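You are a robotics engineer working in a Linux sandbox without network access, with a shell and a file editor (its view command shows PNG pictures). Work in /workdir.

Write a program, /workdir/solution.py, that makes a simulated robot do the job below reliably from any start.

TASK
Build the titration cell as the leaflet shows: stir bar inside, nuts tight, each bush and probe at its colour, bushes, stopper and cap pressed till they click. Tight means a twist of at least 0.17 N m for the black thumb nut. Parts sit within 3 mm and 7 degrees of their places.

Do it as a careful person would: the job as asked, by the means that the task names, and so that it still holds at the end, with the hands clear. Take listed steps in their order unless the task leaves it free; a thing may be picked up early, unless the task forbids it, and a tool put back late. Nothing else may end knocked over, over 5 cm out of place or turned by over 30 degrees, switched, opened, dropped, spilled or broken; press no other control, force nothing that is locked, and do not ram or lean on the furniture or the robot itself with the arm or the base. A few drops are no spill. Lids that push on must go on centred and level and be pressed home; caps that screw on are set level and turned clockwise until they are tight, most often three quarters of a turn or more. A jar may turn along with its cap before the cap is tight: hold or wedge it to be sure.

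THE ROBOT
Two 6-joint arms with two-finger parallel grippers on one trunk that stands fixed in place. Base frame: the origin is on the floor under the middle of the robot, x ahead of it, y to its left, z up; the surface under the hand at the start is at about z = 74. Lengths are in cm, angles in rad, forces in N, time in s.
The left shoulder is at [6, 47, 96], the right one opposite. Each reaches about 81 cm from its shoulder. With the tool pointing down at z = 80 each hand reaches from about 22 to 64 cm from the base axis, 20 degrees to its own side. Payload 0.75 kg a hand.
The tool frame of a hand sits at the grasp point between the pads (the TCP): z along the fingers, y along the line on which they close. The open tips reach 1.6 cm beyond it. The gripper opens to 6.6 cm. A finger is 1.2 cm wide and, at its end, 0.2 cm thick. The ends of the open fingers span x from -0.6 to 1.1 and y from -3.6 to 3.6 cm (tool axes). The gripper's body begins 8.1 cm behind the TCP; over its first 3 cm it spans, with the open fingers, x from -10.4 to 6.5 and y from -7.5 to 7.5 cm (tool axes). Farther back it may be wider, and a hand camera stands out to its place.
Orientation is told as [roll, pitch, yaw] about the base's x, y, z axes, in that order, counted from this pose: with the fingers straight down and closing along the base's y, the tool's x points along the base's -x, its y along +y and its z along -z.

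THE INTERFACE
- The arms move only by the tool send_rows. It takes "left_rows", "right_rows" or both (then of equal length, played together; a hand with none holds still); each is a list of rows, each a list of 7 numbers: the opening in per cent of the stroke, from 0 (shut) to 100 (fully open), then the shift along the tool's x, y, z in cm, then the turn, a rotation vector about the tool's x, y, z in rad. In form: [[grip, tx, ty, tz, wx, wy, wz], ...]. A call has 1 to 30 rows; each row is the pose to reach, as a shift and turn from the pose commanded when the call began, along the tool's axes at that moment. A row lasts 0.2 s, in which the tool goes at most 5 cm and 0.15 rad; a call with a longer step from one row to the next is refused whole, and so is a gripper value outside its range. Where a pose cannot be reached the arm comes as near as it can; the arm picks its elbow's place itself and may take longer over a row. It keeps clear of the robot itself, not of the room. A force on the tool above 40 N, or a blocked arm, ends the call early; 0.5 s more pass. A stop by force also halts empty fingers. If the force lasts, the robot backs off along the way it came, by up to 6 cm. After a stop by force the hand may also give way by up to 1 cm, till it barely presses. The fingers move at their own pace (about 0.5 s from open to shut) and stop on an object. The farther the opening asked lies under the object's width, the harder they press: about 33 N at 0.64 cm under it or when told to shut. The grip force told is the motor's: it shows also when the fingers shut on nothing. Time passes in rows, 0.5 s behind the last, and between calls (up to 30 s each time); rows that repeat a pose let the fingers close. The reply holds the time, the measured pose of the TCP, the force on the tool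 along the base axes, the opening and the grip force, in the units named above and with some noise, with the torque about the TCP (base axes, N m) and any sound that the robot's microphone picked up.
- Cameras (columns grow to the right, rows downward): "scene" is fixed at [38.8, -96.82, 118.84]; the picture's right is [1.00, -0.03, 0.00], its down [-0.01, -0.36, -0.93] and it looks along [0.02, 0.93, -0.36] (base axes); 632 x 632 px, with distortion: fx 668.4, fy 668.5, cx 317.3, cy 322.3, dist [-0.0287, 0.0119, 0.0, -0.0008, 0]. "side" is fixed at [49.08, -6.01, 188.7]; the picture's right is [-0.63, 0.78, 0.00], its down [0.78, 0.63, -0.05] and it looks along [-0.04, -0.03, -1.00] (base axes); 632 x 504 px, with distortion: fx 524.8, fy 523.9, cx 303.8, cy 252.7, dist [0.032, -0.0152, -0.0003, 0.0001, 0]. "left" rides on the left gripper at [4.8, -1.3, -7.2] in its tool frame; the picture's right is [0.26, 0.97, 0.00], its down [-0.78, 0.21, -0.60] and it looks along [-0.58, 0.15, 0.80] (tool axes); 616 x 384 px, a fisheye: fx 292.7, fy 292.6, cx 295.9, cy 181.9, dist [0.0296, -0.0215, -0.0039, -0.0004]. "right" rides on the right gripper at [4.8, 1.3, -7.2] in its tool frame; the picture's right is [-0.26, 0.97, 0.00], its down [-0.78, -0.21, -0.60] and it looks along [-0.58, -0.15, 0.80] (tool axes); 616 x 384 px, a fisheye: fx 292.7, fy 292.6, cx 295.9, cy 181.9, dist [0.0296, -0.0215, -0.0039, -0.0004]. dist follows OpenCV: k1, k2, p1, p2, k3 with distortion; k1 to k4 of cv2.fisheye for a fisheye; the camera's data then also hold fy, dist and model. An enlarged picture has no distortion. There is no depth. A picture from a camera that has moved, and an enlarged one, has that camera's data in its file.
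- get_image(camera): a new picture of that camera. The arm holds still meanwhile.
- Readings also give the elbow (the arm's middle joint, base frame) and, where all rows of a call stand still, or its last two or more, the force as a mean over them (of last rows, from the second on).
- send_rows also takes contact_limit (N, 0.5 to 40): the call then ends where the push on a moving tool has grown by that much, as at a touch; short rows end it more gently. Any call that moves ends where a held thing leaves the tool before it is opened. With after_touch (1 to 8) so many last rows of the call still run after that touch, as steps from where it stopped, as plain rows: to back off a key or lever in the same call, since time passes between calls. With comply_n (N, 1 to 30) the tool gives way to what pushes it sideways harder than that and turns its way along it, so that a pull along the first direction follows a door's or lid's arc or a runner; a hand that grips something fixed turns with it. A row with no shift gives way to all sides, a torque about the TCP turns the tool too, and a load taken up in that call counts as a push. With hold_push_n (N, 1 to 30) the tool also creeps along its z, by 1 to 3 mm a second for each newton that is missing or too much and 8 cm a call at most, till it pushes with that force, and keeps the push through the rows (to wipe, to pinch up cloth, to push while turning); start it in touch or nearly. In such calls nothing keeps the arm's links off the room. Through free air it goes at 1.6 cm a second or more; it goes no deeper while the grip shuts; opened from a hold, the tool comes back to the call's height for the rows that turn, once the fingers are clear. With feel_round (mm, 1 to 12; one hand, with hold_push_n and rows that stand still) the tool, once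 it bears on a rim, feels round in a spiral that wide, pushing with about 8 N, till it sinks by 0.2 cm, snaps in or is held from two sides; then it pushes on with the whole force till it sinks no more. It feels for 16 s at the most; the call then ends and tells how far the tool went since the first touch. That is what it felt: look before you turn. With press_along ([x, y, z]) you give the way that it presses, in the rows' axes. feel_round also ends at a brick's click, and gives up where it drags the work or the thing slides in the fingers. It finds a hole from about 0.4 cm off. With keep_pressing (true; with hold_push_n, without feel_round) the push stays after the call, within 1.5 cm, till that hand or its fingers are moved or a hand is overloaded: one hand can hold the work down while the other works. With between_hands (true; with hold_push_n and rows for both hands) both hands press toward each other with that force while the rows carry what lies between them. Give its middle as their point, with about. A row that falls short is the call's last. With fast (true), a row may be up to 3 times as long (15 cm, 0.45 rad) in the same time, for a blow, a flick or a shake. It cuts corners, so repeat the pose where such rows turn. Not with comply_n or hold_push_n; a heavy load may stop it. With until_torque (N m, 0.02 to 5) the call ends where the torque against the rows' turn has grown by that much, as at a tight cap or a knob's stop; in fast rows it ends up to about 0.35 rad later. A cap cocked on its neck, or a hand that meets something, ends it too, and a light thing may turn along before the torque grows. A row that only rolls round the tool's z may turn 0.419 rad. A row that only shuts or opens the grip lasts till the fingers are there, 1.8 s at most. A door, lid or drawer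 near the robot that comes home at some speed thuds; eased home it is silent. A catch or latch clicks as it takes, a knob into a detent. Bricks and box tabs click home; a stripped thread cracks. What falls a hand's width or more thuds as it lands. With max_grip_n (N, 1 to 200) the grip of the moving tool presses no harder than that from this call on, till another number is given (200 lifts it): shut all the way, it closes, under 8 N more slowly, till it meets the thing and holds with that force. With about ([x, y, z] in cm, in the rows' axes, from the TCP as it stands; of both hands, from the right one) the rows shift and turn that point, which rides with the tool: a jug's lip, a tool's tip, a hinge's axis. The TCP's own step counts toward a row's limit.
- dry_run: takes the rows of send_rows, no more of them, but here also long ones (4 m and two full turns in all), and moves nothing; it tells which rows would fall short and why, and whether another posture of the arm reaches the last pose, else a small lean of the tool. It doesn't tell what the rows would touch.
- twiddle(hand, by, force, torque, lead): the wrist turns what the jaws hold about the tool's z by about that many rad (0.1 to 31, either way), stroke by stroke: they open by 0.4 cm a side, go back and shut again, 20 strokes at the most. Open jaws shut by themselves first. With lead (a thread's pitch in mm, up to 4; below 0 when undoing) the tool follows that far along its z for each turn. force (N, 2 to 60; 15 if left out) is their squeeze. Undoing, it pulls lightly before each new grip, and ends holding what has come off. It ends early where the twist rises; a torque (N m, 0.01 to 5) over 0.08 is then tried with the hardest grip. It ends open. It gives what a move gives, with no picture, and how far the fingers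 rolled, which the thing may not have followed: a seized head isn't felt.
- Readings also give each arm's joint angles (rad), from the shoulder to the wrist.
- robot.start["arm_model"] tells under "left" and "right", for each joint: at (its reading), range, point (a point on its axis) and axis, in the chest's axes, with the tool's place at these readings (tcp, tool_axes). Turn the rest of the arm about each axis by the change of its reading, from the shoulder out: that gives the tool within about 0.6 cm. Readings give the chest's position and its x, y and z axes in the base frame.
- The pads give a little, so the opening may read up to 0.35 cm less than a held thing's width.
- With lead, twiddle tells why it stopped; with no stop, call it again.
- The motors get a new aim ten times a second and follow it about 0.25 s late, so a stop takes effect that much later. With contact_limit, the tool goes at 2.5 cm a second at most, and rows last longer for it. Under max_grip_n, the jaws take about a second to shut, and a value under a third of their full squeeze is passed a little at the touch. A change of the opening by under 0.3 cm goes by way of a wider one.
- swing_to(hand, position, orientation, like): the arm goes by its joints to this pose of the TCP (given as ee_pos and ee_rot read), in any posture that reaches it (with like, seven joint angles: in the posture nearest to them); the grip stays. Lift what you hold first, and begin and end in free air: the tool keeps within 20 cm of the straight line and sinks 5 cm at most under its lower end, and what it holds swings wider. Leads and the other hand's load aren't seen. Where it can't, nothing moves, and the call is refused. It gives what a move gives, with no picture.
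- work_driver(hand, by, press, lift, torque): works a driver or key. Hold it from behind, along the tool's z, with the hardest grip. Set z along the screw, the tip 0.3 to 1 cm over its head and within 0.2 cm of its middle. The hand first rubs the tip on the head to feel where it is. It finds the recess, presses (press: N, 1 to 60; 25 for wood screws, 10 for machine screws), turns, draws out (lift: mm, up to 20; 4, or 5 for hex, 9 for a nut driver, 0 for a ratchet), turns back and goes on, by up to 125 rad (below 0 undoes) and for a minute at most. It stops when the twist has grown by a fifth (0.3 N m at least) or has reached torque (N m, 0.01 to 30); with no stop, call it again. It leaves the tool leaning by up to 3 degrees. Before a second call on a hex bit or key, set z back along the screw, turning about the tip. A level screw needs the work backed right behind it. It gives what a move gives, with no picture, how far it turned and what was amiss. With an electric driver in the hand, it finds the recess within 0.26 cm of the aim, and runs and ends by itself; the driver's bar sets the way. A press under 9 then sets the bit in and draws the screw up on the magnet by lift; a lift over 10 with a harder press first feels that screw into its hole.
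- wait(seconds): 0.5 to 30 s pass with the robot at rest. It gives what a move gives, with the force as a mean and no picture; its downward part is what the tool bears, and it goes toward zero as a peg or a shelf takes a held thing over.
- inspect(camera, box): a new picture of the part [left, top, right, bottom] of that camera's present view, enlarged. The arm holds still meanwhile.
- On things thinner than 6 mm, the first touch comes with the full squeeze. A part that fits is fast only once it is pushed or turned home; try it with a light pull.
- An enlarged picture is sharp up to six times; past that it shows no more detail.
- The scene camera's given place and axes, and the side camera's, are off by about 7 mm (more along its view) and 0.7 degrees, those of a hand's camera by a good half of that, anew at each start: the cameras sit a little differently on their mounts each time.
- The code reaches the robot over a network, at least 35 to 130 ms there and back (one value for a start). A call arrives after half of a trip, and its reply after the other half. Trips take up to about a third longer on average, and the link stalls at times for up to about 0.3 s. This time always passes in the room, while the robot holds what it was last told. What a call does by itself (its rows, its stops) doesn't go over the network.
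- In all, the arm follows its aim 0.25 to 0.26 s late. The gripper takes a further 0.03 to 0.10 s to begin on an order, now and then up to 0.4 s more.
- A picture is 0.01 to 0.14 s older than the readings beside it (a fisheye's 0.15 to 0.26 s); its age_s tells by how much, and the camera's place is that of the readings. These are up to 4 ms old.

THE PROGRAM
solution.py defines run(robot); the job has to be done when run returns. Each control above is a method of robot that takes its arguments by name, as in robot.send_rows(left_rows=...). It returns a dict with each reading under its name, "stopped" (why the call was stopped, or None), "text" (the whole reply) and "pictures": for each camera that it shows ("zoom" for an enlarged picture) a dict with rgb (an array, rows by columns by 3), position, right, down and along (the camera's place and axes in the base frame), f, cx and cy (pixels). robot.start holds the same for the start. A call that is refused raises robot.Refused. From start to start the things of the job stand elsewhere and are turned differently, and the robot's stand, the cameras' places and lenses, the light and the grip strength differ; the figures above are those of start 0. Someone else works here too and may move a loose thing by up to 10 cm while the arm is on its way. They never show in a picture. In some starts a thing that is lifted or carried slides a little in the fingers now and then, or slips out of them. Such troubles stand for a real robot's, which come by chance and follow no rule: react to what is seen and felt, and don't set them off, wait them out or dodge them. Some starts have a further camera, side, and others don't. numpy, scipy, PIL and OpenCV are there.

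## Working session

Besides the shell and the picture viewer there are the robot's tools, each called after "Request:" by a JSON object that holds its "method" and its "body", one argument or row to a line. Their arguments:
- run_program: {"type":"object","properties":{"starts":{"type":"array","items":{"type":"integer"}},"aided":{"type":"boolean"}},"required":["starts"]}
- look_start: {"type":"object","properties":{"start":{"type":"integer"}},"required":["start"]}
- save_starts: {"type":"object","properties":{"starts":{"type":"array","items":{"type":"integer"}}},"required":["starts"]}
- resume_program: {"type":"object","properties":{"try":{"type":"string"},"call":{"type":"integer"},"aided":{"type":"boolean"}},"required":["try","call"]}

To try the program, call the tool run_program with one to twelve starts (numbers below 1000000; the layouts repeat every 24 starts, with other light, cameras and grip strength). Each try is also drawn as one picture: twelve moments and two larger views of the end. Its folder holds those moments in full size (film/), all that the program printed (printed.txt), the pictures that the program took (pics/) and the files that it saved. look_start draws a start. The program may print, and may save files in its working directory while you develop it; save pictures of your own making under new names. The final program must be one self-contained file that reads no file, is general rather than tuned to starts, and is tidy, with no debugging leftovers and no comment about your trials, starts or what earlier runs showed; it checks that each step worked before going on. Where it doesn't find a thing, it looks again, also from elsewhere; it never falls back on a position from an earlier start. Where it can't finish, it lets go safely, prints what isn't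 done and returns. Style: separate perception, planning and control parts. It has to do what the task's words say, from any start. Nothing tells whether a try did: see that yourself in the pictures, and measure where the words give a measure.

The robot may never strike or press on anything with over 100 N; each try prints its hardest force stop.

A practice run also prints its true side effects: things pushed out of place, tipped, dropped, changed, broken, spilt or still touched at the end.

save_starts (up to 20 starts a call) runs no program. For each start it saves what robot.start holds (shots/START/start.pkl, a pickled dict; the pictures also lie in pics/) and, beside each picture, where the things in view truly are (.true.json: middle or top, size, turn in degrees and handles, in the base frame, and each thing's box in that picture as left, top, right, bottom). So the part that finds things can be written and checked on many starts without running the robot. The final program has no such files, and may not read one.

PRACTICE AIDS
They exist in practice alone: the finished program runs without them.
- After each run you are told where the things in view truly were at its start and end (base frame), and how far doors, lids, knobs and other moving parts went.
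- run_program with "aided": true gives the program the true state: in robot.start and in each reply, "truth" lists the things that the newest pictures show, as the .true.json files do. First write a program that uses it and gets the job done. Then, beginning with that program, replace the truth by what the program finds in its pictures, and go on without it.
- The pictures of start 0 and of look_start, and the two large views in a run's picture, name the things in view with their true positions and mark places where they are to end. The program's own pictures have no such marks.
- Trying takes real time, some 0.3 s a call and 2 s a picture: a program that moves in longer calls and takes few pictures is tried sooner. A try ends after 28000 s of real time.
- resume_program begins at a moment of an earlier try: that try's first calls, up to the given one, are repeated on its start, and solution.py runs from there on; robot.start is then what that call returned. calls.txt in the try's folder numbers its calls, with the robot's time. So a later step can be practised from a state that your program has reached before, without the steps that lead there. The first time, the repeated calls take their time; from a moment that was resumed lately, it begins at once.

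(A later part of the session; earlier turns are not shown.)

```bash
cd /workdir && ls && wc -l src/* && cp -r src bak/src_c9a && cat src/h_job*
```

```text
_all.py
a.log
an1.py
an2.py
an3.py
an4.py
bak
bundle.py
camu.py
cat.py
cells.pkl
cells0.pkl
cells1.pkl
dev.py
e1.py
e2.py
ed.py
hook.py
klib.py
lg.py
meas.py
mk.py
mont.py
mounts.pkl
old
pics
runs
shots
solution.py
src
start0
t1.py
t10.py
t11.py
t12.py
t13.py
t14.py
t15.py
t16.py
t17.py
t18.py
t19.py
t2.py
t20.py
t21.py
t22.py
t23.pkl
t23.py
t24.py
t25.py
t26.py
t27.py
t28.py
t29.py
t3.pkl
t3.py
t30.py
t31.py
t32.py
t33.py
t34.py
t35.py
t36.py
t37.py
t38.py
t39.py
t4.py
t40.out
t40.py
t41.py
t42.py
t43.py
t44.py
t45.py
t4_0.pkl
t4_1.pkl
t4_2.pkl
t4_5.pkl
t5.py
t6.py
t7.py
t8.py
t9.py
tab.py
top.log
v
x
xlib.py
   344 src/a_geometry.py
   258 src/b_things.py
    99 src/c_linkage.py
   330 src/d_vision.py
   406 src/e_perception.py
   318 src/f_planning.py
   219 src/g_control.py
   396 src/h_job.py
  2370 total
# ======================================================================================
# The job
# ======================================================================================

ATTEMPTS = 10
MOVES = 12                  # how many carries and looks one attempt at a part may take
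STANDOFF = 2.5              # how far the fingers rise off a part that they have fitted
# Forces in N, downward and outward: rising, and then rocking to free what jams.
PRESSING = [(0.5, 0), (3, 0), (6, 0), (6, -3), (6, 3), (6, -6), (6, 6), (10, 0), (10, -4), (10, 4)]
LIGHT_GRIP, FIRM_GRIP = 6.0, 28.0       # N; the fingers slip on a nut before its thread strips
TIGHT, AMPLY_TIGHT = 0.21, 0.28         # N m, with room for the error of the reading
FIRM_STROKES = 9
NEARLY_DOWN = 0.04
TURNING_PLAY = 1.0


class Job:
    """Builds the cell, part by part."""

    def __init__(self, robot):
        self.link = Link(robot)
        self.arms = self.link.arms
        self.world = World()
        self.sight = Sight(self.link, self.arms, self.world)
        self.planner = Planner(self.arms, self.world)
        self.leg = None         # the leg last begun
        self.latches_due = 0    # the count of latches once the part at hand is fast
        self.undone = {part.name: "is not in place" for part in self.world.parts}

    def run(self):
        try:
            self.persist(self.explore)
            self.assemble()
        except Trouble as trouble:
            print(f"Giving up: {trouble}")
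        self.withdraw()
        for name, fault in self.undone.items():
            print(f"Not done: the {name} {fault}")

    def assemble(self):
        for step in self.world.steps:
            parts = self.planner.in_order(step)
            for part in parts:
                self.install(part)
            if parts[0].kind is NUT:
                self.clamp(*parts)

    def install(self, part):
        self.latches_due = self.link.latches + part.kind.clicks
        self.persist(self.fit, part)
        if part.kind is NUT:
            self.undone[part.name] = "is not tight"
        elif self.link.latches < self.latches_due:
            self.undone[part.name] = "was not heard to click"
        else:
            del self.undone[part.name]
        debug("snap", self, part.name)

    def persist(self, action, *arguments):
        """Does an action, and takes it up again from where things stand after each trouble."""
        patience = ATTEMPTS
        while True:
            try:
                return action(*arguments)
            except Trouble as trouble:
                debug("say", "TROUBLE", trouble)
                self.take_stock()
                patience -= ATTEMPTS / 2 if isinstance(trouble, Loss) else 1
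                if patience <= 0:
                    raise

    def take_stock(self):
        """Lets things come to rest, and notes what the hands have lost."""
        self.link("wait", seconds=1.5)
        for arm in self.arms:
            if arm.load and not arm.holds(arm.load):
                arm.load.lose(arm.tool(PAD))
                arm.load = None
            elif not arm.load and arm.opening == 0.0:
                arm.open_to(arm.width + RELEASE_PLAY)

    def withdraw(self):
        """Puts back what a hand still holds, and takes both hands clear."""
        for arm in self.arms:
            try:
                if arm.load:
                    self.set_down(arm, self.leg.start.pose, self.leg.start.rise)
                if self.world.cell.pose:
                    self.stand_by(arm)
            except Trouble as trouble:
                print(f"The {arm.side} hand is not clear: {trouble}")

    # Getting about

    def cross(self, arm, goal):
        """Takes an arm, over all that stands in its way, to a posture; False if it finds no way."""
        for rise, over in self.planner.swings(arm, goal):
            if np.abs(rise - arm.q).max() > 0.01:
                arm.track(arm.linkage.straight_way(arm.q, rise))
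            if arm.swing(over):
                arm.track(arm.linkage.straight_way(arm.q, goal))
                return True
        return False

    def travel(self, arm, goal):
        """Takes an arm to a posture in free air; if need be, the other one makes way."""
        if not (self.cross(arm, goal)
                or self.cross(arm.other, self.planner.aside(arm.other)) and self.cross(arm, goal)):
            raise Trouble(f"the {arm.side} arm finds no way")

    def is_watching(self, arm):
        return np.linalg.norm(arm.tool.p - arm.linkage.tool(self.planner.watching(arm)).p) < 2.0

    def stand_by(self, arm):
        if not self.is_watching(arm):
            self.travel(arm, self.planner.watching(arm))

    def reach(self, arm, tool):
        """Takes an arm to a tool pose, once the other one looks on."""
        self.stand_by(arm.other)
        twist = np.abs(arm.tool.twist_to(tool))
        if arm.is_adrift or max(twist[:2]) > 1.5 or max(twist[3:]) > 0.2:
            self.travel(arm, arm.linkage.solve(tool.p, tool.R))
        elif twist[2] > 1.0:
            arm.glide(arm.tool.raised(tool.p[2] - arm.tool.p[2]))

    # Looking

    def look_from(self, arm, postures):
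        views = []
        for posture in postures:
            self.travel(arm, posture)
            if arm.opening < STROKE:
                arm.open_to(STROKE)
            views.append(self.sight.take(arm))
        return views

    def explore(self):
        """Finds the cell, calibrates both arms on it, and finds the parts."""
        self.find_cell()
        views = []
        for arm in self.arms:
            self.stand_by(arm.other)
            own = self.look_from(arm, self.planner.tour(arm))
            self.sight.calibration.learn(arm, own)
            if self.sight.calibration.count(arm) < 3:
                raise Trouble(f"the {arm.side} hand's camera does not show the cell")
            views += own
        debug("explored", self, views)
        self.sight.survey([placed(view) for view in views])
        debug("snap", self, "survey")
        for part in self.world.parts:
            if part.pose is None:
                self.find(part)

    def find_cell(self):
        if self.sight.find_cell(self.sight.take_scene(), 0.012):
            return
        for arm in self.arms:
            if self.sight.find_cell(self.look_from(arm, [self.planner.overview(arm)])[0], 0.05):
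                return
        raise Loss("the cell is nowhere to be seen")

    def find(self, part):
        """Looks for a part near where it last was, and then all over the table."""
        for place in self.planner.haunts(part):
            arm = min(self.arms, key=lambda arm: flat_distance(arm.linkage.shoulder, place))
            self.stand_by(arm.other)
            views = self.look_from(arm, self.planner.round_trip(arm, place))
            self.sight.retrieve(part, views, place)
            debug("found", self, part, views)
            if part.pose:
                return
        raise Loss(f"the {part.name} is nowhere to be seen")

    def gauge(self, arm, part):
        if not self.is_watching(arm.other):
            self.cross(arm.other, self.planner.watching(arm.other))
        if not self.sight.gauge(arm, part):
            if arm.load is not part and not part.fitted:
                part.lose(part.middle)
            raise Trouble(f"the {part.name} does not show at its seat")

    # Carrying

    def fit(self, part):
        """Brings a part to its own place, by way of other places if it has to."""
        for _ in range(MOVES):
            if any(arm.load for arm in self.arms):
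                self.deliver(self.leg)
            elif part.pose is None:
                self.find(part)
            elif not part.is_started:
                self.pick(part)
            elif part.kind is BAR or self.secure(self.leg):
                part.fitted = True
                return
        raise Trouble(f"the {part.name} gets no nearer to its place")

    def pick(self, part):
        legs = self.planner.route(part)
        if not legs:
            part.doubt()
            raise Trouble(f"there is no way to bring the {part.name} to its place")
        leg = self.leg = legs[0]
        arm = leg.arm
        debug("say", "leg", part.name, [(l.arm.side, round(np.degrees(np.pi - l.pick.tilt)), round(l.cost, 1)) for l in legs])
        self.reach(arm, leg.pick.raised(HOVER))
        arm.open_to(part.kind.width + PICK_PLAY)
        part.tried.append(leg.pick)
        if not self.sight.spot(arm, part):
            part.doubt()
            raise Trouble(f"the {part.name} is not where it was")
        self.grasp(arm, part, leg.hold)
        part.tried.pop()
        arm.glide(arm.tool.raised(leg.start.rise))

    def grasp(self, arm, part, hold):
        """Comes down on a part from over it, and takes it in a given hold."""
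        tool = part.pose @ hold.inverse()
        arm.glide(tool.raised(max(arm.tool.p[2] - tool.p[2] - 1.0, 1.0)), tool)
        arm.settle(tool, PAD, spread((0.13, 0.13, 0.15), 0.03))
        arm.shut()
        debug("grip", arm.width, hold.twist_to(arm.tool.inverse() @ part.pose))
        if not arm.holds(part):
            part.lose(part.middle)
            raise Trouble(f"the fingers missed the {part.name}")
        hold = arm.tool.inverse() @ part.pose
        arm.load, arm.hold = part, hold.shifted(-hold(part.kind.mark) * [0, 1, 0])

    def release(self, arm, rise):
        """Lets go of the load without pulling at it, and rises."""
        part = arm.load
        arm.press(arm.q, *PRESSING[0])
        part.pose, arm.load = arm.tool @ arm.hold, None
        arm.open_to(part.kind.width + RELEASE_PLAY)
        arm.glide(arm.tool.raised(rise))

    def set_down(self, arm, pose, rise, sink=0.2):
        part, tool = arm.load, pose @ arm.hold.inverse()
        self.reach(arm, tool.raised(rise))
        arm.glide(tool.raised(-sink), pace=1.0)
        self.release(arm, rise)
        part.pose = pose

    def deliver(self, leg):
        """Takes the load to the end of a leg, and lets go of it there."""
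        arm, part = leg.arm, leg.arm.load
        if not leg.end.is_last:
            self.set_down(arm, leg.goal, leg.end.rise)
        elif part.kind is BAR:
            self.set_down(arm, leg.goal, leg.end.rise, sink=0.0)
            part.lose(part.home.p)
        else:
            self.reach(arm, (leg.goal @ arm.hold.inverse()).raised(leg.end.rise))
            self.gauge(arm, part)
            self.enter(arm)
            self.push_home(arm)

    # Fitting

    def secure(self, leg):
        """Checks a part in its seat, and presses it anew till it is seen and heard to be home."""
        arm, part = leg.arm, leg.end.part
        self.reach(arm, (part.pose @ leg.hold.inverse()).raised(STANDOFF))
        for presses_left in reversed(range(4)):
            self.gauge(arm, part)
            debug("say", "  at", part.home_for(part.pose).twist_to(part.pose)[:5], part.is_down, self.link.latches - self.latches_due)
            if part.is_down and (self.link.latches >= self.latches_due or not presses_left):
                part.pose = part.pose if part.host is self.world.cell else part.home_for(part.pose)
                return True
            if not part.is_started:
                return False
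            if presses_left:
                arm.open_to(part.kind.width + RELEASE_PLAY)
                self.grasp(arm, part, leg.hold)
                self.push_home(arm)
        raise Trouble(f"the {part.name} does not go home")

    def enter(self, arm):
        """Starts the load into its seat; the shoulder alone takes it over the last of the way."""
        kind, tip = arm.load.kind, arm.hold.p
        mouth = arm.line_to(arm.over_seat(kind.entry), 9.0)[-1]
        lift = np.eye(6)[1] / arm.linkage.jacobian(mouth, arm.linkage.tool(mouth)(tip))[2, 1]
        poise = arm.bias @ arm.linkage.tool(mouth + 0.4 * lift)
        arm.glide(poise)
        arm.settle(poise, tip, spread((0.06, 0.06, 0.25), (0.02, 0.02, 0.008 if kind is LID else 0.1)), 6)
        down = arm.q - lift * (arm.height - kind.entry + 0.2)
        arm.track([(arm.q + down) / 2, down])
        debug("enter", self, arm)
        for depth in (0.8, 1.4):
            arm.glide(arm.over_seat(kind.entry - depth), pace=0.3)
            debug("enter", self, arm)
            if arm.height < kind.entry - 0.35:
                return
        raise Trouble(f"the {arm.load.name} does not go into its seat")

    def push_home(self, arm):
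        """Takes the load down its seat in stages, presses it till it is home, and lets go."""
        part, kind = arm.load, arm.load.kind
        for height in np.arange(kind.thread + 0.1, arm.height - 0.3, 1.6)[::-1]:
            arm.glide(arm.over_seat(height), pace=0.5)
            debug("enter", self, arm)
            if arm.height > height + 1.0:
                arm.glide(arm.over_seat(arm.height), pace=0.5)
                self.gauge(arm, part)
                if not part.is_started:
                    raise Trouble(f"the {part.name} has missed its seat")
                break
        else:
            seated = arm.line_to(arm.over_seat(kind.thread), 9.0)[-1]
            for force, outward in PRESSING:
                arm.press(seated, force, outward)
                debug("enter", self, arm)
                if self.link.latches >= self.latches_due and (
                        kind.clicks or arm.height < kind.thread + 0.1 or force > 5):
                    break
        self.release(arm, STANDOFF)

    # Screwing

    def clamp(self, first, second):
        """Tightens both nuts; the second is run down beforehand, so that the lid stays level."""
        self.persist(self.run_down, second, NEARLY_DOWN)
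        for nut in (first, second):
            self.persist(self.tighten, nut)
            del self.undone[nut.name]
            debug("snap", self, nut.name)

    def tighten(self, nut):
        """Runs a nut down its thread, wrenches it tight and checks that it is down."""
        arm, tools = self.run_down(nut, -NEARLY_DOWN)
        twist = self.wrench(arm, nut, tools[:len(tools) // 2 + 4][-8:])
        arm.glide(arm.tool.raised(STANDOFF))
        self.gauge(arm, nut)
        if twist < TIGHT or nut.height_of(nut.pose) > NUT.thread / 2:
            raise Trouble(f"the {nut.name} is not tight")
        nut.pose = nut.home

    def run_down(self, nut, end):
        """Turns a nut down to a height on its thread, with a light grip that slips once it is snug.

        Gives the arm that did it, and its tool poses of a stroke.
        """
        arm, tools = self.planner.stroke(nut)
        self.reach(arm, tools[0].raised(STANDOFF + NUT.thread))
        arm.open_to(NUT.width + TURNING_PLAY)
        self.gauge(arm, nut)
        height, nut.pose = max(nut.height_of(nut.pose), 0.0), nut.home
        debug("say", "  height", round(height, 2))
        arm.glide(tools[0].raised(height + 0.8))
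        arm.settle(tools[0].raised(height), PAD, spread(0.15, 0.03))
        heights = np.arange(height, end, -THREAD_PITCH * STROKE_STEP / (2 * np.pi))
        for k in range(0, len(heights), len(tools) - 1):
            stroke = [tool.raised(max(heights[k], 0.0)) for tool in tools[:len(heights) - k + 1]]
            self.take_nut(arm, nut, LIGHT_GRIP)
            arm.glide(*stroke[1:])
            arm.open_to(NUT.width + TURNING_PLAY)
            arm.glide(*stroke[-2::-1])
        return arm, tools

    def wrench(self, arm, nut, tools):
        """Turns a snug nut on in small steps; gives the twist that at least three of them have met.

        What the joints' friction shows as twist is first read in the same steps with open fingers.
        """
        def twist_at(tool):
            arm.glide(tool)
            return arm.torque[2]

        (lead, start, *steps), twists = tools, [0.0] * 3
        arm.glide(lead, start)
        friction = np.maximum([twist_at(tool) for tool in steps], 0.0)
        debug("say", "  friction", arm.side, friction)
        for _ in range(FIRM_STROKES):
            arm.glide(lead, start)
            self.take_nut(arm, nut, FIRM_GRIP)
            for tool, idle in zip(steps, friction):
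                debug("twist", self, arm, nut, idle, tool is steps[0])
                twists = heapq.nlargest(3, [*twists, twist_at(tool) - idle])
                if min(twists) > AMPLY_TIGHT:
                    break
            debug("twist", self, arm, nut, idle, False)
            arm.open_to(NUT.width + TURNING_PLAY)
            if min(twists) > AMPLY_TIGHT:
                break
        return min(twists)

    def take_nut(self, arm, nut, grip):
        arm.shut(grip)
        if not arm.holds(nut):
            raise Trouble(f"the fingers missed the {nut.name}")


def run(robot):
    Job(robot).run()
```

```bash
cd /workdir && cat src/g_control.py src/b_things.py
```

```text
# ======================================================================================
# Control: moving an arm with soft, sticking joints
# ======================================================================================

# How far a joint's aim leads its angle while that falls and while it rises: a fixed part
# in rad, and a part for each N m of the arm's weight on the joint.
LEAD_FALLING = np.array([[-0.7, -2.8, -8.2, -4.8, -6.4, -5.0], [0, -4.6, -2.5, -19, 0, 0]]) * 1e-3
LEAD_RISING = np.array([[0.7, -2.0, 12.6, 4.8, 6.7, 5.0], [0, -0.5, -3.4, -19, -14, 0]]) * 1e-3
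STIFFNESS = np.array([43.0, 250.0, 230.0, 20.0, 50.0, 10.0])     # N m per rad
LANDING_NOISE = np.array([1.5, 2.5, 3.0, 2.5, 2.5, 2.5]) * 1e-3
LEAST_STEP = 4e-4


class Trouble(Exception):
    """Something went wrong that the step at hand cannot mend by itself."""


class Refusal(Trouble):
    """The robot would not do what it was asked."""


class Loss(Trouble):
    """A thing is nowhere to be seen."""


class Link:
    """Passes calls to the robot, hands the readings to the arms and counts the clicks heard."""

    def __init__(self, robot):
        self.robot, self.start, self.latches = robot, robot.start, 0
        self.arms = [Arm(self, "left"), Arm(self, "right")]
        self.arms[0].other, self.arms[1].other = self.arms[::-1]

    def __call__(self, control, **arguments):
        try:
            reply = getattr(self.robot, control)(**arguments)
        except self.robot.Refused as refusal:
            raise Refusal(str(refusal)) from refusal
        for arm in self.arms:
            if f"{arm.side}_ee_pos" in reply:
                arm.note(reply)
        heard = str(reply.get("heard"))
        self.latches += heard.count("snap") + heard.count("click") - heard.count("pop")
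        return reply


class Arm:
    """One arm. reading and aim are the robot's joint angles, q the true ones."""

    def __init__(self, link, side):
        start = link.start
        self.link, self.side = link, side
        self.signs = np.array([-1, 1, 1, -1, 1, -1]) if side == "left" else np.ones(6)
        self.linkage = Linkage(np.add(start["chest position"], start["arm_model"][side]["point"][1]))
        self.offsets, self.bias = np.zeros(6), Pose()
        self.trim = np.zeros((2, 6))
        self.other, self.load, self.hold = None, None, None
        self.note(start)
        self.aim, self.opening = self.reading, STROKE
        self.is_adrift = False      # after a stop, the aim is known only roughly till the next swing
        self.told_mount = self.linkage.tool(self.reading).inverse() @ View(start["pictures"][side]).told
        self.mount = self.told_mount

    def note(self, reply):
        def told(name):
            return np.array(reply[f"{self.side}_{name}"], float)

        tool = Pose(told("ee_pos"), Rotation.from_euler("xyz", told("ee_rot")).as_matrix() @ HAND_DOWN)
        angles = np.delete(told("joint angles"), 2) * self.signs
        self.reading = self.linkage.approach(angles, tool, ORIGIN, spread(0.01, 1e-3), 1e-3)
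        self.width, self.torque = float(told("gripper_width")), told("wrist_torque")

    def holds(self, part):
        return abs(self.width + 0.1 - part.kind.width) < 0.4

    def take_up(self, reply, aim):
        """Checks the reply to a move toward an aim."""
        self.aim = aim
        if reply["stopped"]:
            self.aim, self.is_adrift = self.aim_for(self.q, np.zeros(6)), True
            raise Trouble(reply["stopped"])
        if self.load and not self.holds(self.load):
            raise Trouble(f"the {self.load.name} has slipped")

    @property
    def q(self):
        return self.reading + self.offsets

    @property
    def tool(self):
        return self.bias @ self.linkage.tool(self.q)

    @property
    def camera(self):
        return self.tool @ self.mount

    @property
    def height(self):
        """How far the load is over its seat."""
        return self.load.height_of(self.tool @ self.hold)

    def over_seat(self, height):
        """The tool pose that holds the load a height over its seat."""
        home = self.load.home_for(self.tool @ self.hold)
        return home.shifted(home.axis * height) @ self.hold.inverse()

    def camera_at(self, reading):
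        return self.linkage.tool(reading + self.offsets) @ self.mount

    def bodies(self):
        return [body.at(self.bias @ body.pose)
                for body in self.linkage.bodies(self.q, self.width, self.side)]

    def leads(self, q):
        """How far the aims lead the joints while these fall and while they rise."""
        load = np.array([np.ones(6), self.linkage.weight_torques(q)])
        return (np.array([LEAD_FALLING, LEAD_RISING]) * load).sum(1) + self.trim

    def aim_for(self, q, step):
        """The aim that brings each joint to q by a step, or leaves it at rest."""
        falling, rising = self.leads(q)
        share = (1 + np.sign(step) * (np.abs(step) > LEAST_STEP)) / 2
        return q - self.offsets + falling + share * (rising - falling)

    def send(self, aims, **options):
        """Plays joint aims as rows."""
        rows, last = [], self.aim
        for aim in aims:
            twist = self.linkage.tool(last).twist_to(self.linkage.tool(aim))
            count = int(max(np.linalg.norm(twist[:3]) / 4.0, np.linalg.norm(twist[3:]) / 0.145)) + 1
            rows += list(np.linspace(last, aim, count + 1)[1:])
            last = aim
        for first in range(0, len(rows), 30):
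            origin = self.linkage.tool(self.aim).inverse()
            steps = [origin @ self.linkage.tool(aim) for aim in rows[first:first + 30]]
            grip = 100 * self.opening / STROKE
            table = [[float(value) for value in (grip, *step.p, *rot_log(step.R))] for step in steps]
            reply = self.link("send_rows", **{f"{self.side}_rows": table}, **options)
            self.take_up(reply, rows[first:first + 30][-1])

    def track(self, path):
        """Follows true joint angles and comes to rest at the last."""
        aims = [self.aim_for(q, q - before) for before, q in zip([self.q, *path], path)]
        self.send(aims + aims[-1:])

    def swing(self, q, splits=2):
        """Goes to true joint angles through free air, in parts if need be; False if refused."""
        aim = self.aim_for(q, q - self.q)
        tool = self.linkage.tool(aim)
        try:
            reply = self.link(
                "swing_to", hand=self.side, position=tool.p.tolist(),
                orientation=Rotation.from_matrix(tool.R @ HAND_DOWN).as_euler("xyz").tolist(),
                like=np.insert(aim * self.signs, 2, 0.0).tolist())
        except Refusal:
            return splits > 0 and all(self.swing(stop, splits - 1) for stop in ((self.q + q) / 2, q))
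        self.bias, self.trim, self.is_adrift = Pose(), self.trim / 2, False
        self.take_up(reply, aim)
        return True

    def line_to(self, goal, pace, q=None):
        """Joint angles along a straight line to a tool pose, pace cm apart."""
        goal, path = self.bias.inverse() @ goal, [self.q if q is None else q]
        start = self.linkage.tool(path[0])
        twist = start.twist_to(goal)
        count = int(max(np.linalg.norm(twist[:3]) / pace, np.linalg.norm(twist[3:]) / 0.135)) + 1
        for share in np.arange(1, count + 1) / count:
            tool = self.linkage.within_reach(start.toward(goal, share))
            path.append(self.linkage.approach(path[-1], tool, ORIGIN, spread(0.005, 0.002), 0.1))
        return path[1:]

    def glide(self, *goals, pace=2.0):
        path = []
        for goal in goals:
            path += self.line_to(goal, pace, path[-1] if path else None)
        self.track(path)

    def step_to(self, goal, point, tolerance):
        """The step of those joints that bring a point of the tool surest to its goal.

        Each joint that moves lands a little off, so the others are better left at rest.
        """
        at = self.tool @ Pose(point)
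        miss = at.twist_to(goal @ Pose(point)) / tolerance
        jacobian = self.linkage.jacobian(self.q, self.bias.inverse()(at.p)) / tolerance[:, None]
        best = (np.inf, None)
        for moving in grid(*[(0, 1)] * 6)[1:]:
            columns = jacobian * moving
            step = np.linalg.solve(columns.T @ columns + np.eye(6) / 0.1 ** 2, columns.T @ miss)
            risk = ((columns @ step - miss) ** 2).sum() + ((columns * LANDING_NOISE) ** 2).sum()
            best = min(best, (risk, step), key=lambda option: option[0])
        return best[1], np.linalg.norm(miss)

    def settle(self, goal, point, tolerance, tries=5):
        """Trims the tool, in free air, till a point of it is within a tolerance of its goal."""
        for _ in range(tries):
            step, miss = self.step_to(goal, point, np.array(tolerance))
            debug("settle", miss, (self.tool @ Pose(point)).twist_to(goal @ Pose(point)), step)
            if miss < 1.0:
                return
            target = self.q + step
            self.track([target])
            for sense, trim in zip((-1, 1), self.trim):
                trim += 0.5 * np.clip(target - self.q, -0.008, 0.008) * (sense * step > -LEAST_STEP)

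    def press(self, q, force, outward=0.0):
        """Bears down and outward through the load with forces, in N, without leaving a posture."""
        jacobian = self.linkage.jacobian(q, self.linkage.tool(q)(self.hold.p))
        torques = rot_z(q[0]) @ [outward, 0.0, -force] @ jacobian[:3] / 100
        aim = self.aim_for(q, np.sign(torques)) + torques / STIFFNESS
        self.send([(self.aim + aim) / 2, aim, aim])

    def open_to(self, width):
        self.opening = min(width, STROKE)
        self.send([self.aim])

    def shut(self, force=200.0):
        self.opening = 0.0
        self.send([self.aim], max_grip_n=force)
# ======================================================================================
# The things of the job, and the gripper
# ======================================================================================

TABLE = 74.0

LIGHT = np.full(3, 1 / 3)
DARK = -LIGHT
EITHER = np.full(3, 9.0)
SLATE = np.array([-0.7, -1.3, 2.0])
HUE = {"red": np.array([1.0, -0.5, -0.5]), "green": np.array([-0.8, 1.0, -0.2]),
       "blue": np.array([-0.8, -0.2, 1.0]), "yellow": np.array([0.5, 0.5, -1.0]),
       "orange": np.array([1.0, 0.0, -1.0]), "purple": np.array([1.0, -2.0, 1.0])}

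# The cell and its lid: x runs to the rear, y to the left; the origin lies under the middle.
STUDS = np.array([[1.4, 7.8], [1.4, -7.8]])
PORTS = {colour: 3.3 * rot_z(k * 2 * np.pi / 5)[:2, 0]
         for k, colour in enumerate(["blue", "orange", "green", "red", "yellow"])}
PLATE_TOP, VESSEL_FLOOR, POST_TOP, STUD_TOP = 3.4, 3.85, 10.0, 12.15
VESSEL_RADIUS = 4.63
LID_TOP, BOSS_TOP = 1.0, 3.0
SPIGOT, BUSH_TOP, STEM = 1.0, 2.2, 1.4
RACK_TOP = 6.8
THREAD_PITCH = 0.1


def rod(radius, z0, z1, chamfer=0.0):
    return [(radius, z0), (radius, z1 - chamfer)] + [(radius - chamfer, z1)] * (chamfer > 0)


def cell_shape():
    shape = Shape(0.4)
    shape.prism(rectangle(6.52, 9.53), PLATE_TOP - 0.4, PLATE_TOP, SLATE, rims=(ORIGIN, None))
    shape.prism(rectangle(6.15, 9.12), 0.0, PLATE_TOP - 0.4, ORIGIN, rims=(DARK, None))
    shape.lathe([(5.6, PLATE_TOP), (5.6, PLATE_TOP + 1.02)], DARK, solid=False)
    shape.solids.append(slab(circle(5.6, 32), PLATE_TOP, VESSEL_FLOOR))
    shape.rim(5.0, POST_TOP + 0.03, (0, 1), (1, 0), LIGHT, LIGHT)
    shape.paint(VESSEL_RADIUS, POST_TOP + 0.03, DARK)
    inner, outer = circle(VESSEL_RADIUS, 16), circle(5.1, 16)
    shape.glass = [slab(np.vstack([inner[[k - 1, k]], outer[[k - 1, k]]]), PLATE_TOP, POST_TOP)
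                   for k in range(16)]
    shape.spacing = 0.25
    for at in STUDS:
        shape.lathe([(0.635, PLATE_TOP), (0.635, POST_TOP)], EITHER, at, top=LIGHT)
        shape.lathe(rod(0.29, POST_TOP, STUD_TOP + 0.05, 0.1), EITHER, at, ends=(False, True))
    return shape.finished()


def lid_shape():
    shape = Shape(0.3)
    rim = outline(np.vstack([circle(5.4, 72), *(circle(1.3, 24, at) for at in STUDS)]))
    shape.prism(rim, 0.0, LID_TOP, LIGHT, top=LIGHT)
    shape.spacing = 0.2
    for colour, at in PORTS.items():
        shape.paint(1.32, LID_TOP, HUE[colour], at)
        shape.paint(1.02, LID_TOP, -HUE[colour], at)
    shape.lathe([(0.9, LID_TOP), (0.9, BOSS_TOP)], EITHER, top=LIGHT, ends=(False, True))
    return shape.finished()


def stack(*sections):
    """A turned part; each section is a profile with its contrast."""
    shape = Shape(0.15)
    for k, (profile, look) in enumerate(sections):
        below = sections[k - 1][0][-1][0] if k else 0.0
        above = sections[k + 1][0][0][0] if k + 1 < len(sections) else 0.0
        shape.lathe(profile, look, top=LIGHT, ends=(below < profile[0][0], above < profile[-1][0]))
    return shape.finished()


def laid(shape):
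    """How a turned part lies on its side: on the face of its hull under its middle."""
    corners = shape.hull.corners
    side = np.c_[np.hypot(corners[:, 0], corners[:, 1]), corners[:, 2]]
    planes = ConvexHull(np.vstack([side, side * [-1, 1]])).equations
    planes = planes[planes[:, 0] > 0.9]
    bulk = np.array([ConvexHull(solid.corners).volume for solid in shape.solids])
    weight = bulk @ [solid.middle[2] for solid in shape.solids] / bulk.sum()
    out, along, offset = planes[np.argmax(planes[:, 1] * weight + planes[:, 2])]
    return Pose([0, 0, -offset], rot_y(np.pi / 2 + np.arctan2(along, out)))


@dataclass(eq=False)
class Kind:
    """A sort of part. Its origin is the middle of the end that goes in first; z is its axis."""
    shape: Shape
    colour: str
    band: tuple                 # the stretch of its axis within which the fingertips hold it
    width: float                # its width there
    entry: float = 0.0          # its way from the first touch to its seat
    sides: int = 0              # how many turns about its axis look alike; 0 for a round part
    clicks: bool = False
    thread: float = 0.0         # the last stretch of that way, which has to be screwed down
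    stands: bool = True         # whether it can stand on the table
    rests: dict = field(default_factory=dict)

    def __post_init__(self):
        self.length = self.shape.hull.corners[:, 2].max()
        self.mark = UP * np.mean(self.band)
        if self.stands:
            self.rests["upright"] = Pose()
        if self.sides != 1:
            self.rests["lying"] = laid(self.shape)
        if self.stands and self.sides != 1:
            self.rests["overturned"] = Pose(UP * self.length, rot_y(np.pi))


def bush_kind(colour):
    shape = stack((rod(0.77, 0, SPIGOT), HUE[colour]), (rod(0.99, SPIGOT, BUSH_TOP), HUE[colour]))
    return Kind(shape, colour, (SPIGOT + 0.55, BUSH_TOP), 1.98, SPIGOT, clicks=True)


def tipped(radius, length):
    return [(radius - 0.08, 0.0), (radius, 0.12), (radius, length)]


def probe_kind(colour, shaft, shaft_radius, radius, body, pin, pin_radius, sides=0):
    top = shaft + body
    shape = stack((tipped(shaft_radius, shaft), EITHER))
    if sides:
        shape.prism(circle(radius, sides), shaft, top - 0.1, HUE[colour])
    else:
        shape.lathe(rod(radius, shaft, top, 0.1), HUE[colour])
    shape.lathe(rod(pin_radius, top, top + pin, 0.07), EITHER, ends=(False, True)).finished()
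    return Kind(shape, colour, (shaft + 0.6, top - 0.1), 2 * radius, shaft, sides, stands=False,
                rests={"racked": Pose(UP * (RACK_TOP - shaft))})


def tube_kind(shaft=3.2):
    shape = stack((tipped(0.45, shaft), EITHER), (rod(0.8, shaft, shaft + 0.8), HUE["orange"]))
    shape.lathe(rod(0.66, shaft + 1.0, shaft + 3.5), HUE["orange"], ends=(False, True), solid=False)
    shape.lathe(rod(0.8, shaft + 3.5, shaft + 4.2), EITHER, ends=(False, True), solid=False)
    shape.glass.append(slab(circle(0.8, 16), shaft + 0.8, shaft + 4.2))
    return Kind(shape.finished(), "orange", (shaft + 0.6, shaft + 4.0), 1.6, shaft, stands=False,
                rests={"racked": Pose(UP * (RACK_TOP - shaft))})


CELL = cell_shape()
BLOCK = Shape(0.2).prism(rectangle(2.0, 2.0, rounding=0.3), 0.0, 2.2, EITHER, top=EITHER)
BLOCK.paint(0.5, 2.2, DARK).finished()
SOCKET = Shape(solids=[slab(circle(2.5, 8), 0.0, RACK_TOP)])
LID = Kind(lid_shape(), "white", (LID_TOP + 0.5, BOSS_TOP), 1.8, STUD_TOP - POST_TOP, sides=1)
BAR = Kind(Shape(0.15).lathe([(0.34, 0), (0.48, 0.2), (0.48, 3.2), (0.34, 3.4)], LIGHT).finished(),
           "white", (0.3, 3.1), 0.9, stands=False)
NUT = Kind(stack((rod(0.72, 0, 0.4), DARK), (rod(1.24, 0.4, 1.5), DARK)).paint(0.34, 1.5, DARK),
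           "black", (0.5, 1.5), 2.5, STUD_TOP - POST_TOP - LID_TOP, thread=0.62)
STOPPER = Kind(stack((rod(0.51, 0, STEM), EITHER), (rod(0.79, STEM, 3.0, 0.13), HUE["purple"])),
               "purple", (STEM + 0.55, 2.9), 1.6, STEM, clicks=True)
CAP = Kind(stack((rod(1.1, 0, 1.3, 0.09), HUE["orange"])), "orange", (0.45, 1.3), 2.2, 0.8, clicks=True)
BUSHES = {colour: bush_kind(colour) for colour in PORTS}
PROBES = {"blue": probe_kind("blue", 6.2, 0.5, 0.75, 3.4, 0.8, 0.45),
          "yellow": probe_kind("yellow", 6.2, 0.25, 0.7, 2.4, 1.0, 0.3),
          "green": probe_kind("green", 6.2, 0.4, 0.7, 2.4, 1.0, 0.3),
          "red": probe_kind("red", 5.8, 0.3, 0.7, 2.4, 1.0, 0.3, sides=6),
          "orange": tube_kind()}


class Part(Body):
    """A loose part, and the seat on another body where it belongs."""

    def __init__(self, name, kind, host, seat):
        super().__init__(name, kind.shape)
        self.kind, self.host, self.seat = kind, host, Pose(seat)
        self.fitted, self.last_seen = False, None
        self.tried = []         # the tool poses in which it could not be taken
        self.mirages = []       # the places where it seemed to be, but was not on a closer look

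    def lose(self, near):
        self.pose, self.last_seen = None, near

    def doubt(self):
        self.mirages.append(self.middle)
        self.lose(self.middle)

    def may_be_at(self, point):
        return sum(flat_distance(point, mirage) < 2.0 for mirage in self.mirages) < 3

    @property
    def home(self):
        return self.host.pose @ self.seat

    def home_for(self, pose):
        """Of the poses in which it sits right, the one nearest to a pose."""
        home, sides = self.home, self.kind.sides
        spin = (home.inverse() @ pose.turned(rot_between(pose.axis, home.axis), pose.p)).yaw
        return home.spun(spin - wrap(spin * sides) / sides if sides else spin)

    def height_of(self, pose):
        """How far over its seat it is at a pose."""
        return self.home.inverse()(pose.p)[2]

    @property
    def is_started(self):
        """Whether it stands in the mouth of its seat, or deeper."""
        local = self.home.inverse() @ self.pose
        if self.kind is BAR:
            middle = local(BAR.mark)
            return np.hypot(*middle[:2]) < VESSEL_RADIUS and middle[2] < 1.0
        mouth = local(UP * (self.kind.entry - local.p[2]))
        return (local.p[2] < self.kind.entry - 0.1 and local.tilt < 0.2
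                and np.hypot(*mouth[:2]) < 0.3)

    @property
    def is_down(self):
        """Whether it sits as deep in its seat as pushing takes it."""
        corners = self.shape.hull.corners
        rise = (self.home.inverse() @ self.pose)(corners)[:, 2] - corners[:, 2]
        return self.is_started and rise.max() < self.kind.thread + 0.18


def parts_list(cell):
    """The parts, grouped by the leaflet's steps and in their order."""
    bar = Part("stir bar", BAR, cell, UP * VESSEL_FLOOR)
    lid = Part("lid", LID, cell, UP * POST_TOP)
    nuts = [Part(f"{side} thumb nut", NUT, cell, [*at, POST_TOP + LID_TOP])
            for side, at in zip(("left", "right"), STUDS)]
    bushes = {colour: Part(f"{colour} bush", kind, lid, [*PORTS[colour], LID_TOP - SPIGOT])
              for colour, kind in BUSHES.items()}
    stopper = Part("stopper", STOPPER, lid, UP * (BOSS_TOP - STEM))
    probes = {colour: Part(f"{colour} probe", kind, bushes[colour], UP * (BUSH_TOP - kind.entry))
              for colour, kind in PROBES.items()}
    cap = Part("cap", CAP, probes["orange"], UP * (PROBES["orange"].length - CAP.entry))
    return [[bar], [lid], nuts, list(bushes.values()), [stopper], list(probes.values()), [cap]]


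# The gripper, in tool axes.
STROKE = 6.6
FINGERTIP = np.array([0.38, 0.0, 1.63])
PAD = np.array([FINGERTIP[0], 0.0, 0.75])
FINGER_TIP = np.array([[0.87, 0.22], [-0.11, 0.22], [-0.11, 0.0], [0.87, 0.0]])
FINGER_BASE = np.array([[1.8, 2.5], [-1.67, 2.5], [-1.67, 0.38], [1.8, 0.38]])
FINGER_BASE_Z = -3.3
PALM = Shape(solids=[slab(rectangle(3.4, 7.5), -11.1, -8.1),
                     slab(rectangle(1.8, 2.5, (4.8, 0)), -10.0, -7.0),
                     slab(rectangle(2.7, 2.3, (-7.7, 0)), -12.5, -8.1),
                     slab(rectangle(4.5, 3.3, (-2.0, 0)), -15.0, -10.0),
                     slab(circle(3.6, 8), -22.5, -11.0)], halo=0.5)
BENCH = Body("bench", Shape(solids=[slab(rectangle(3.0, 60.0, (15.5, 0)), 80.0, 83.6),
                                    *(slab(circle(7.5, 8, (6, y)), 83.0, 99.0) for y in (-47, 47))]),
             Pose())
FOREARM = Shape(solids=[slab(circle(3.4, 8), -2.0, 31.0)], halo=0.5)


@lru_cache(maxsize=None)
def finger_shape(width):
    """Both fingers, open by width."""
    shape = Shape(0.12, halo=0.1)
    for side in (1, -1):
        base, tip = (((corners + [0, width / 2]) * [1, side])[::side]
                     for corners in (FINGER_BASE, FINGER_TIP))
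        shape.loft(at_height(base, FINGER_BASE_Z), at_height(tip, FINGERTIP[2]), DARK,
                   rims=(ORIGIN, None))
        shape.solids.append(Solid([(sign * x, side * (y + width / 2), z) for sign in (-1, 1)
                                   for x, y1, z in ((1.9, 2.5, FINGER_BASE_Z), (2.9, 3.0, -4.6),
                                                    (2.9, 3.0, -5.6), (2.2, 3.0, -8.1))
                                   for y in (0.3, y1)]))
    shape.edges = shape.edges[shape.edges[:, 0, 2] > -1.8]
    return shape.finished()
```

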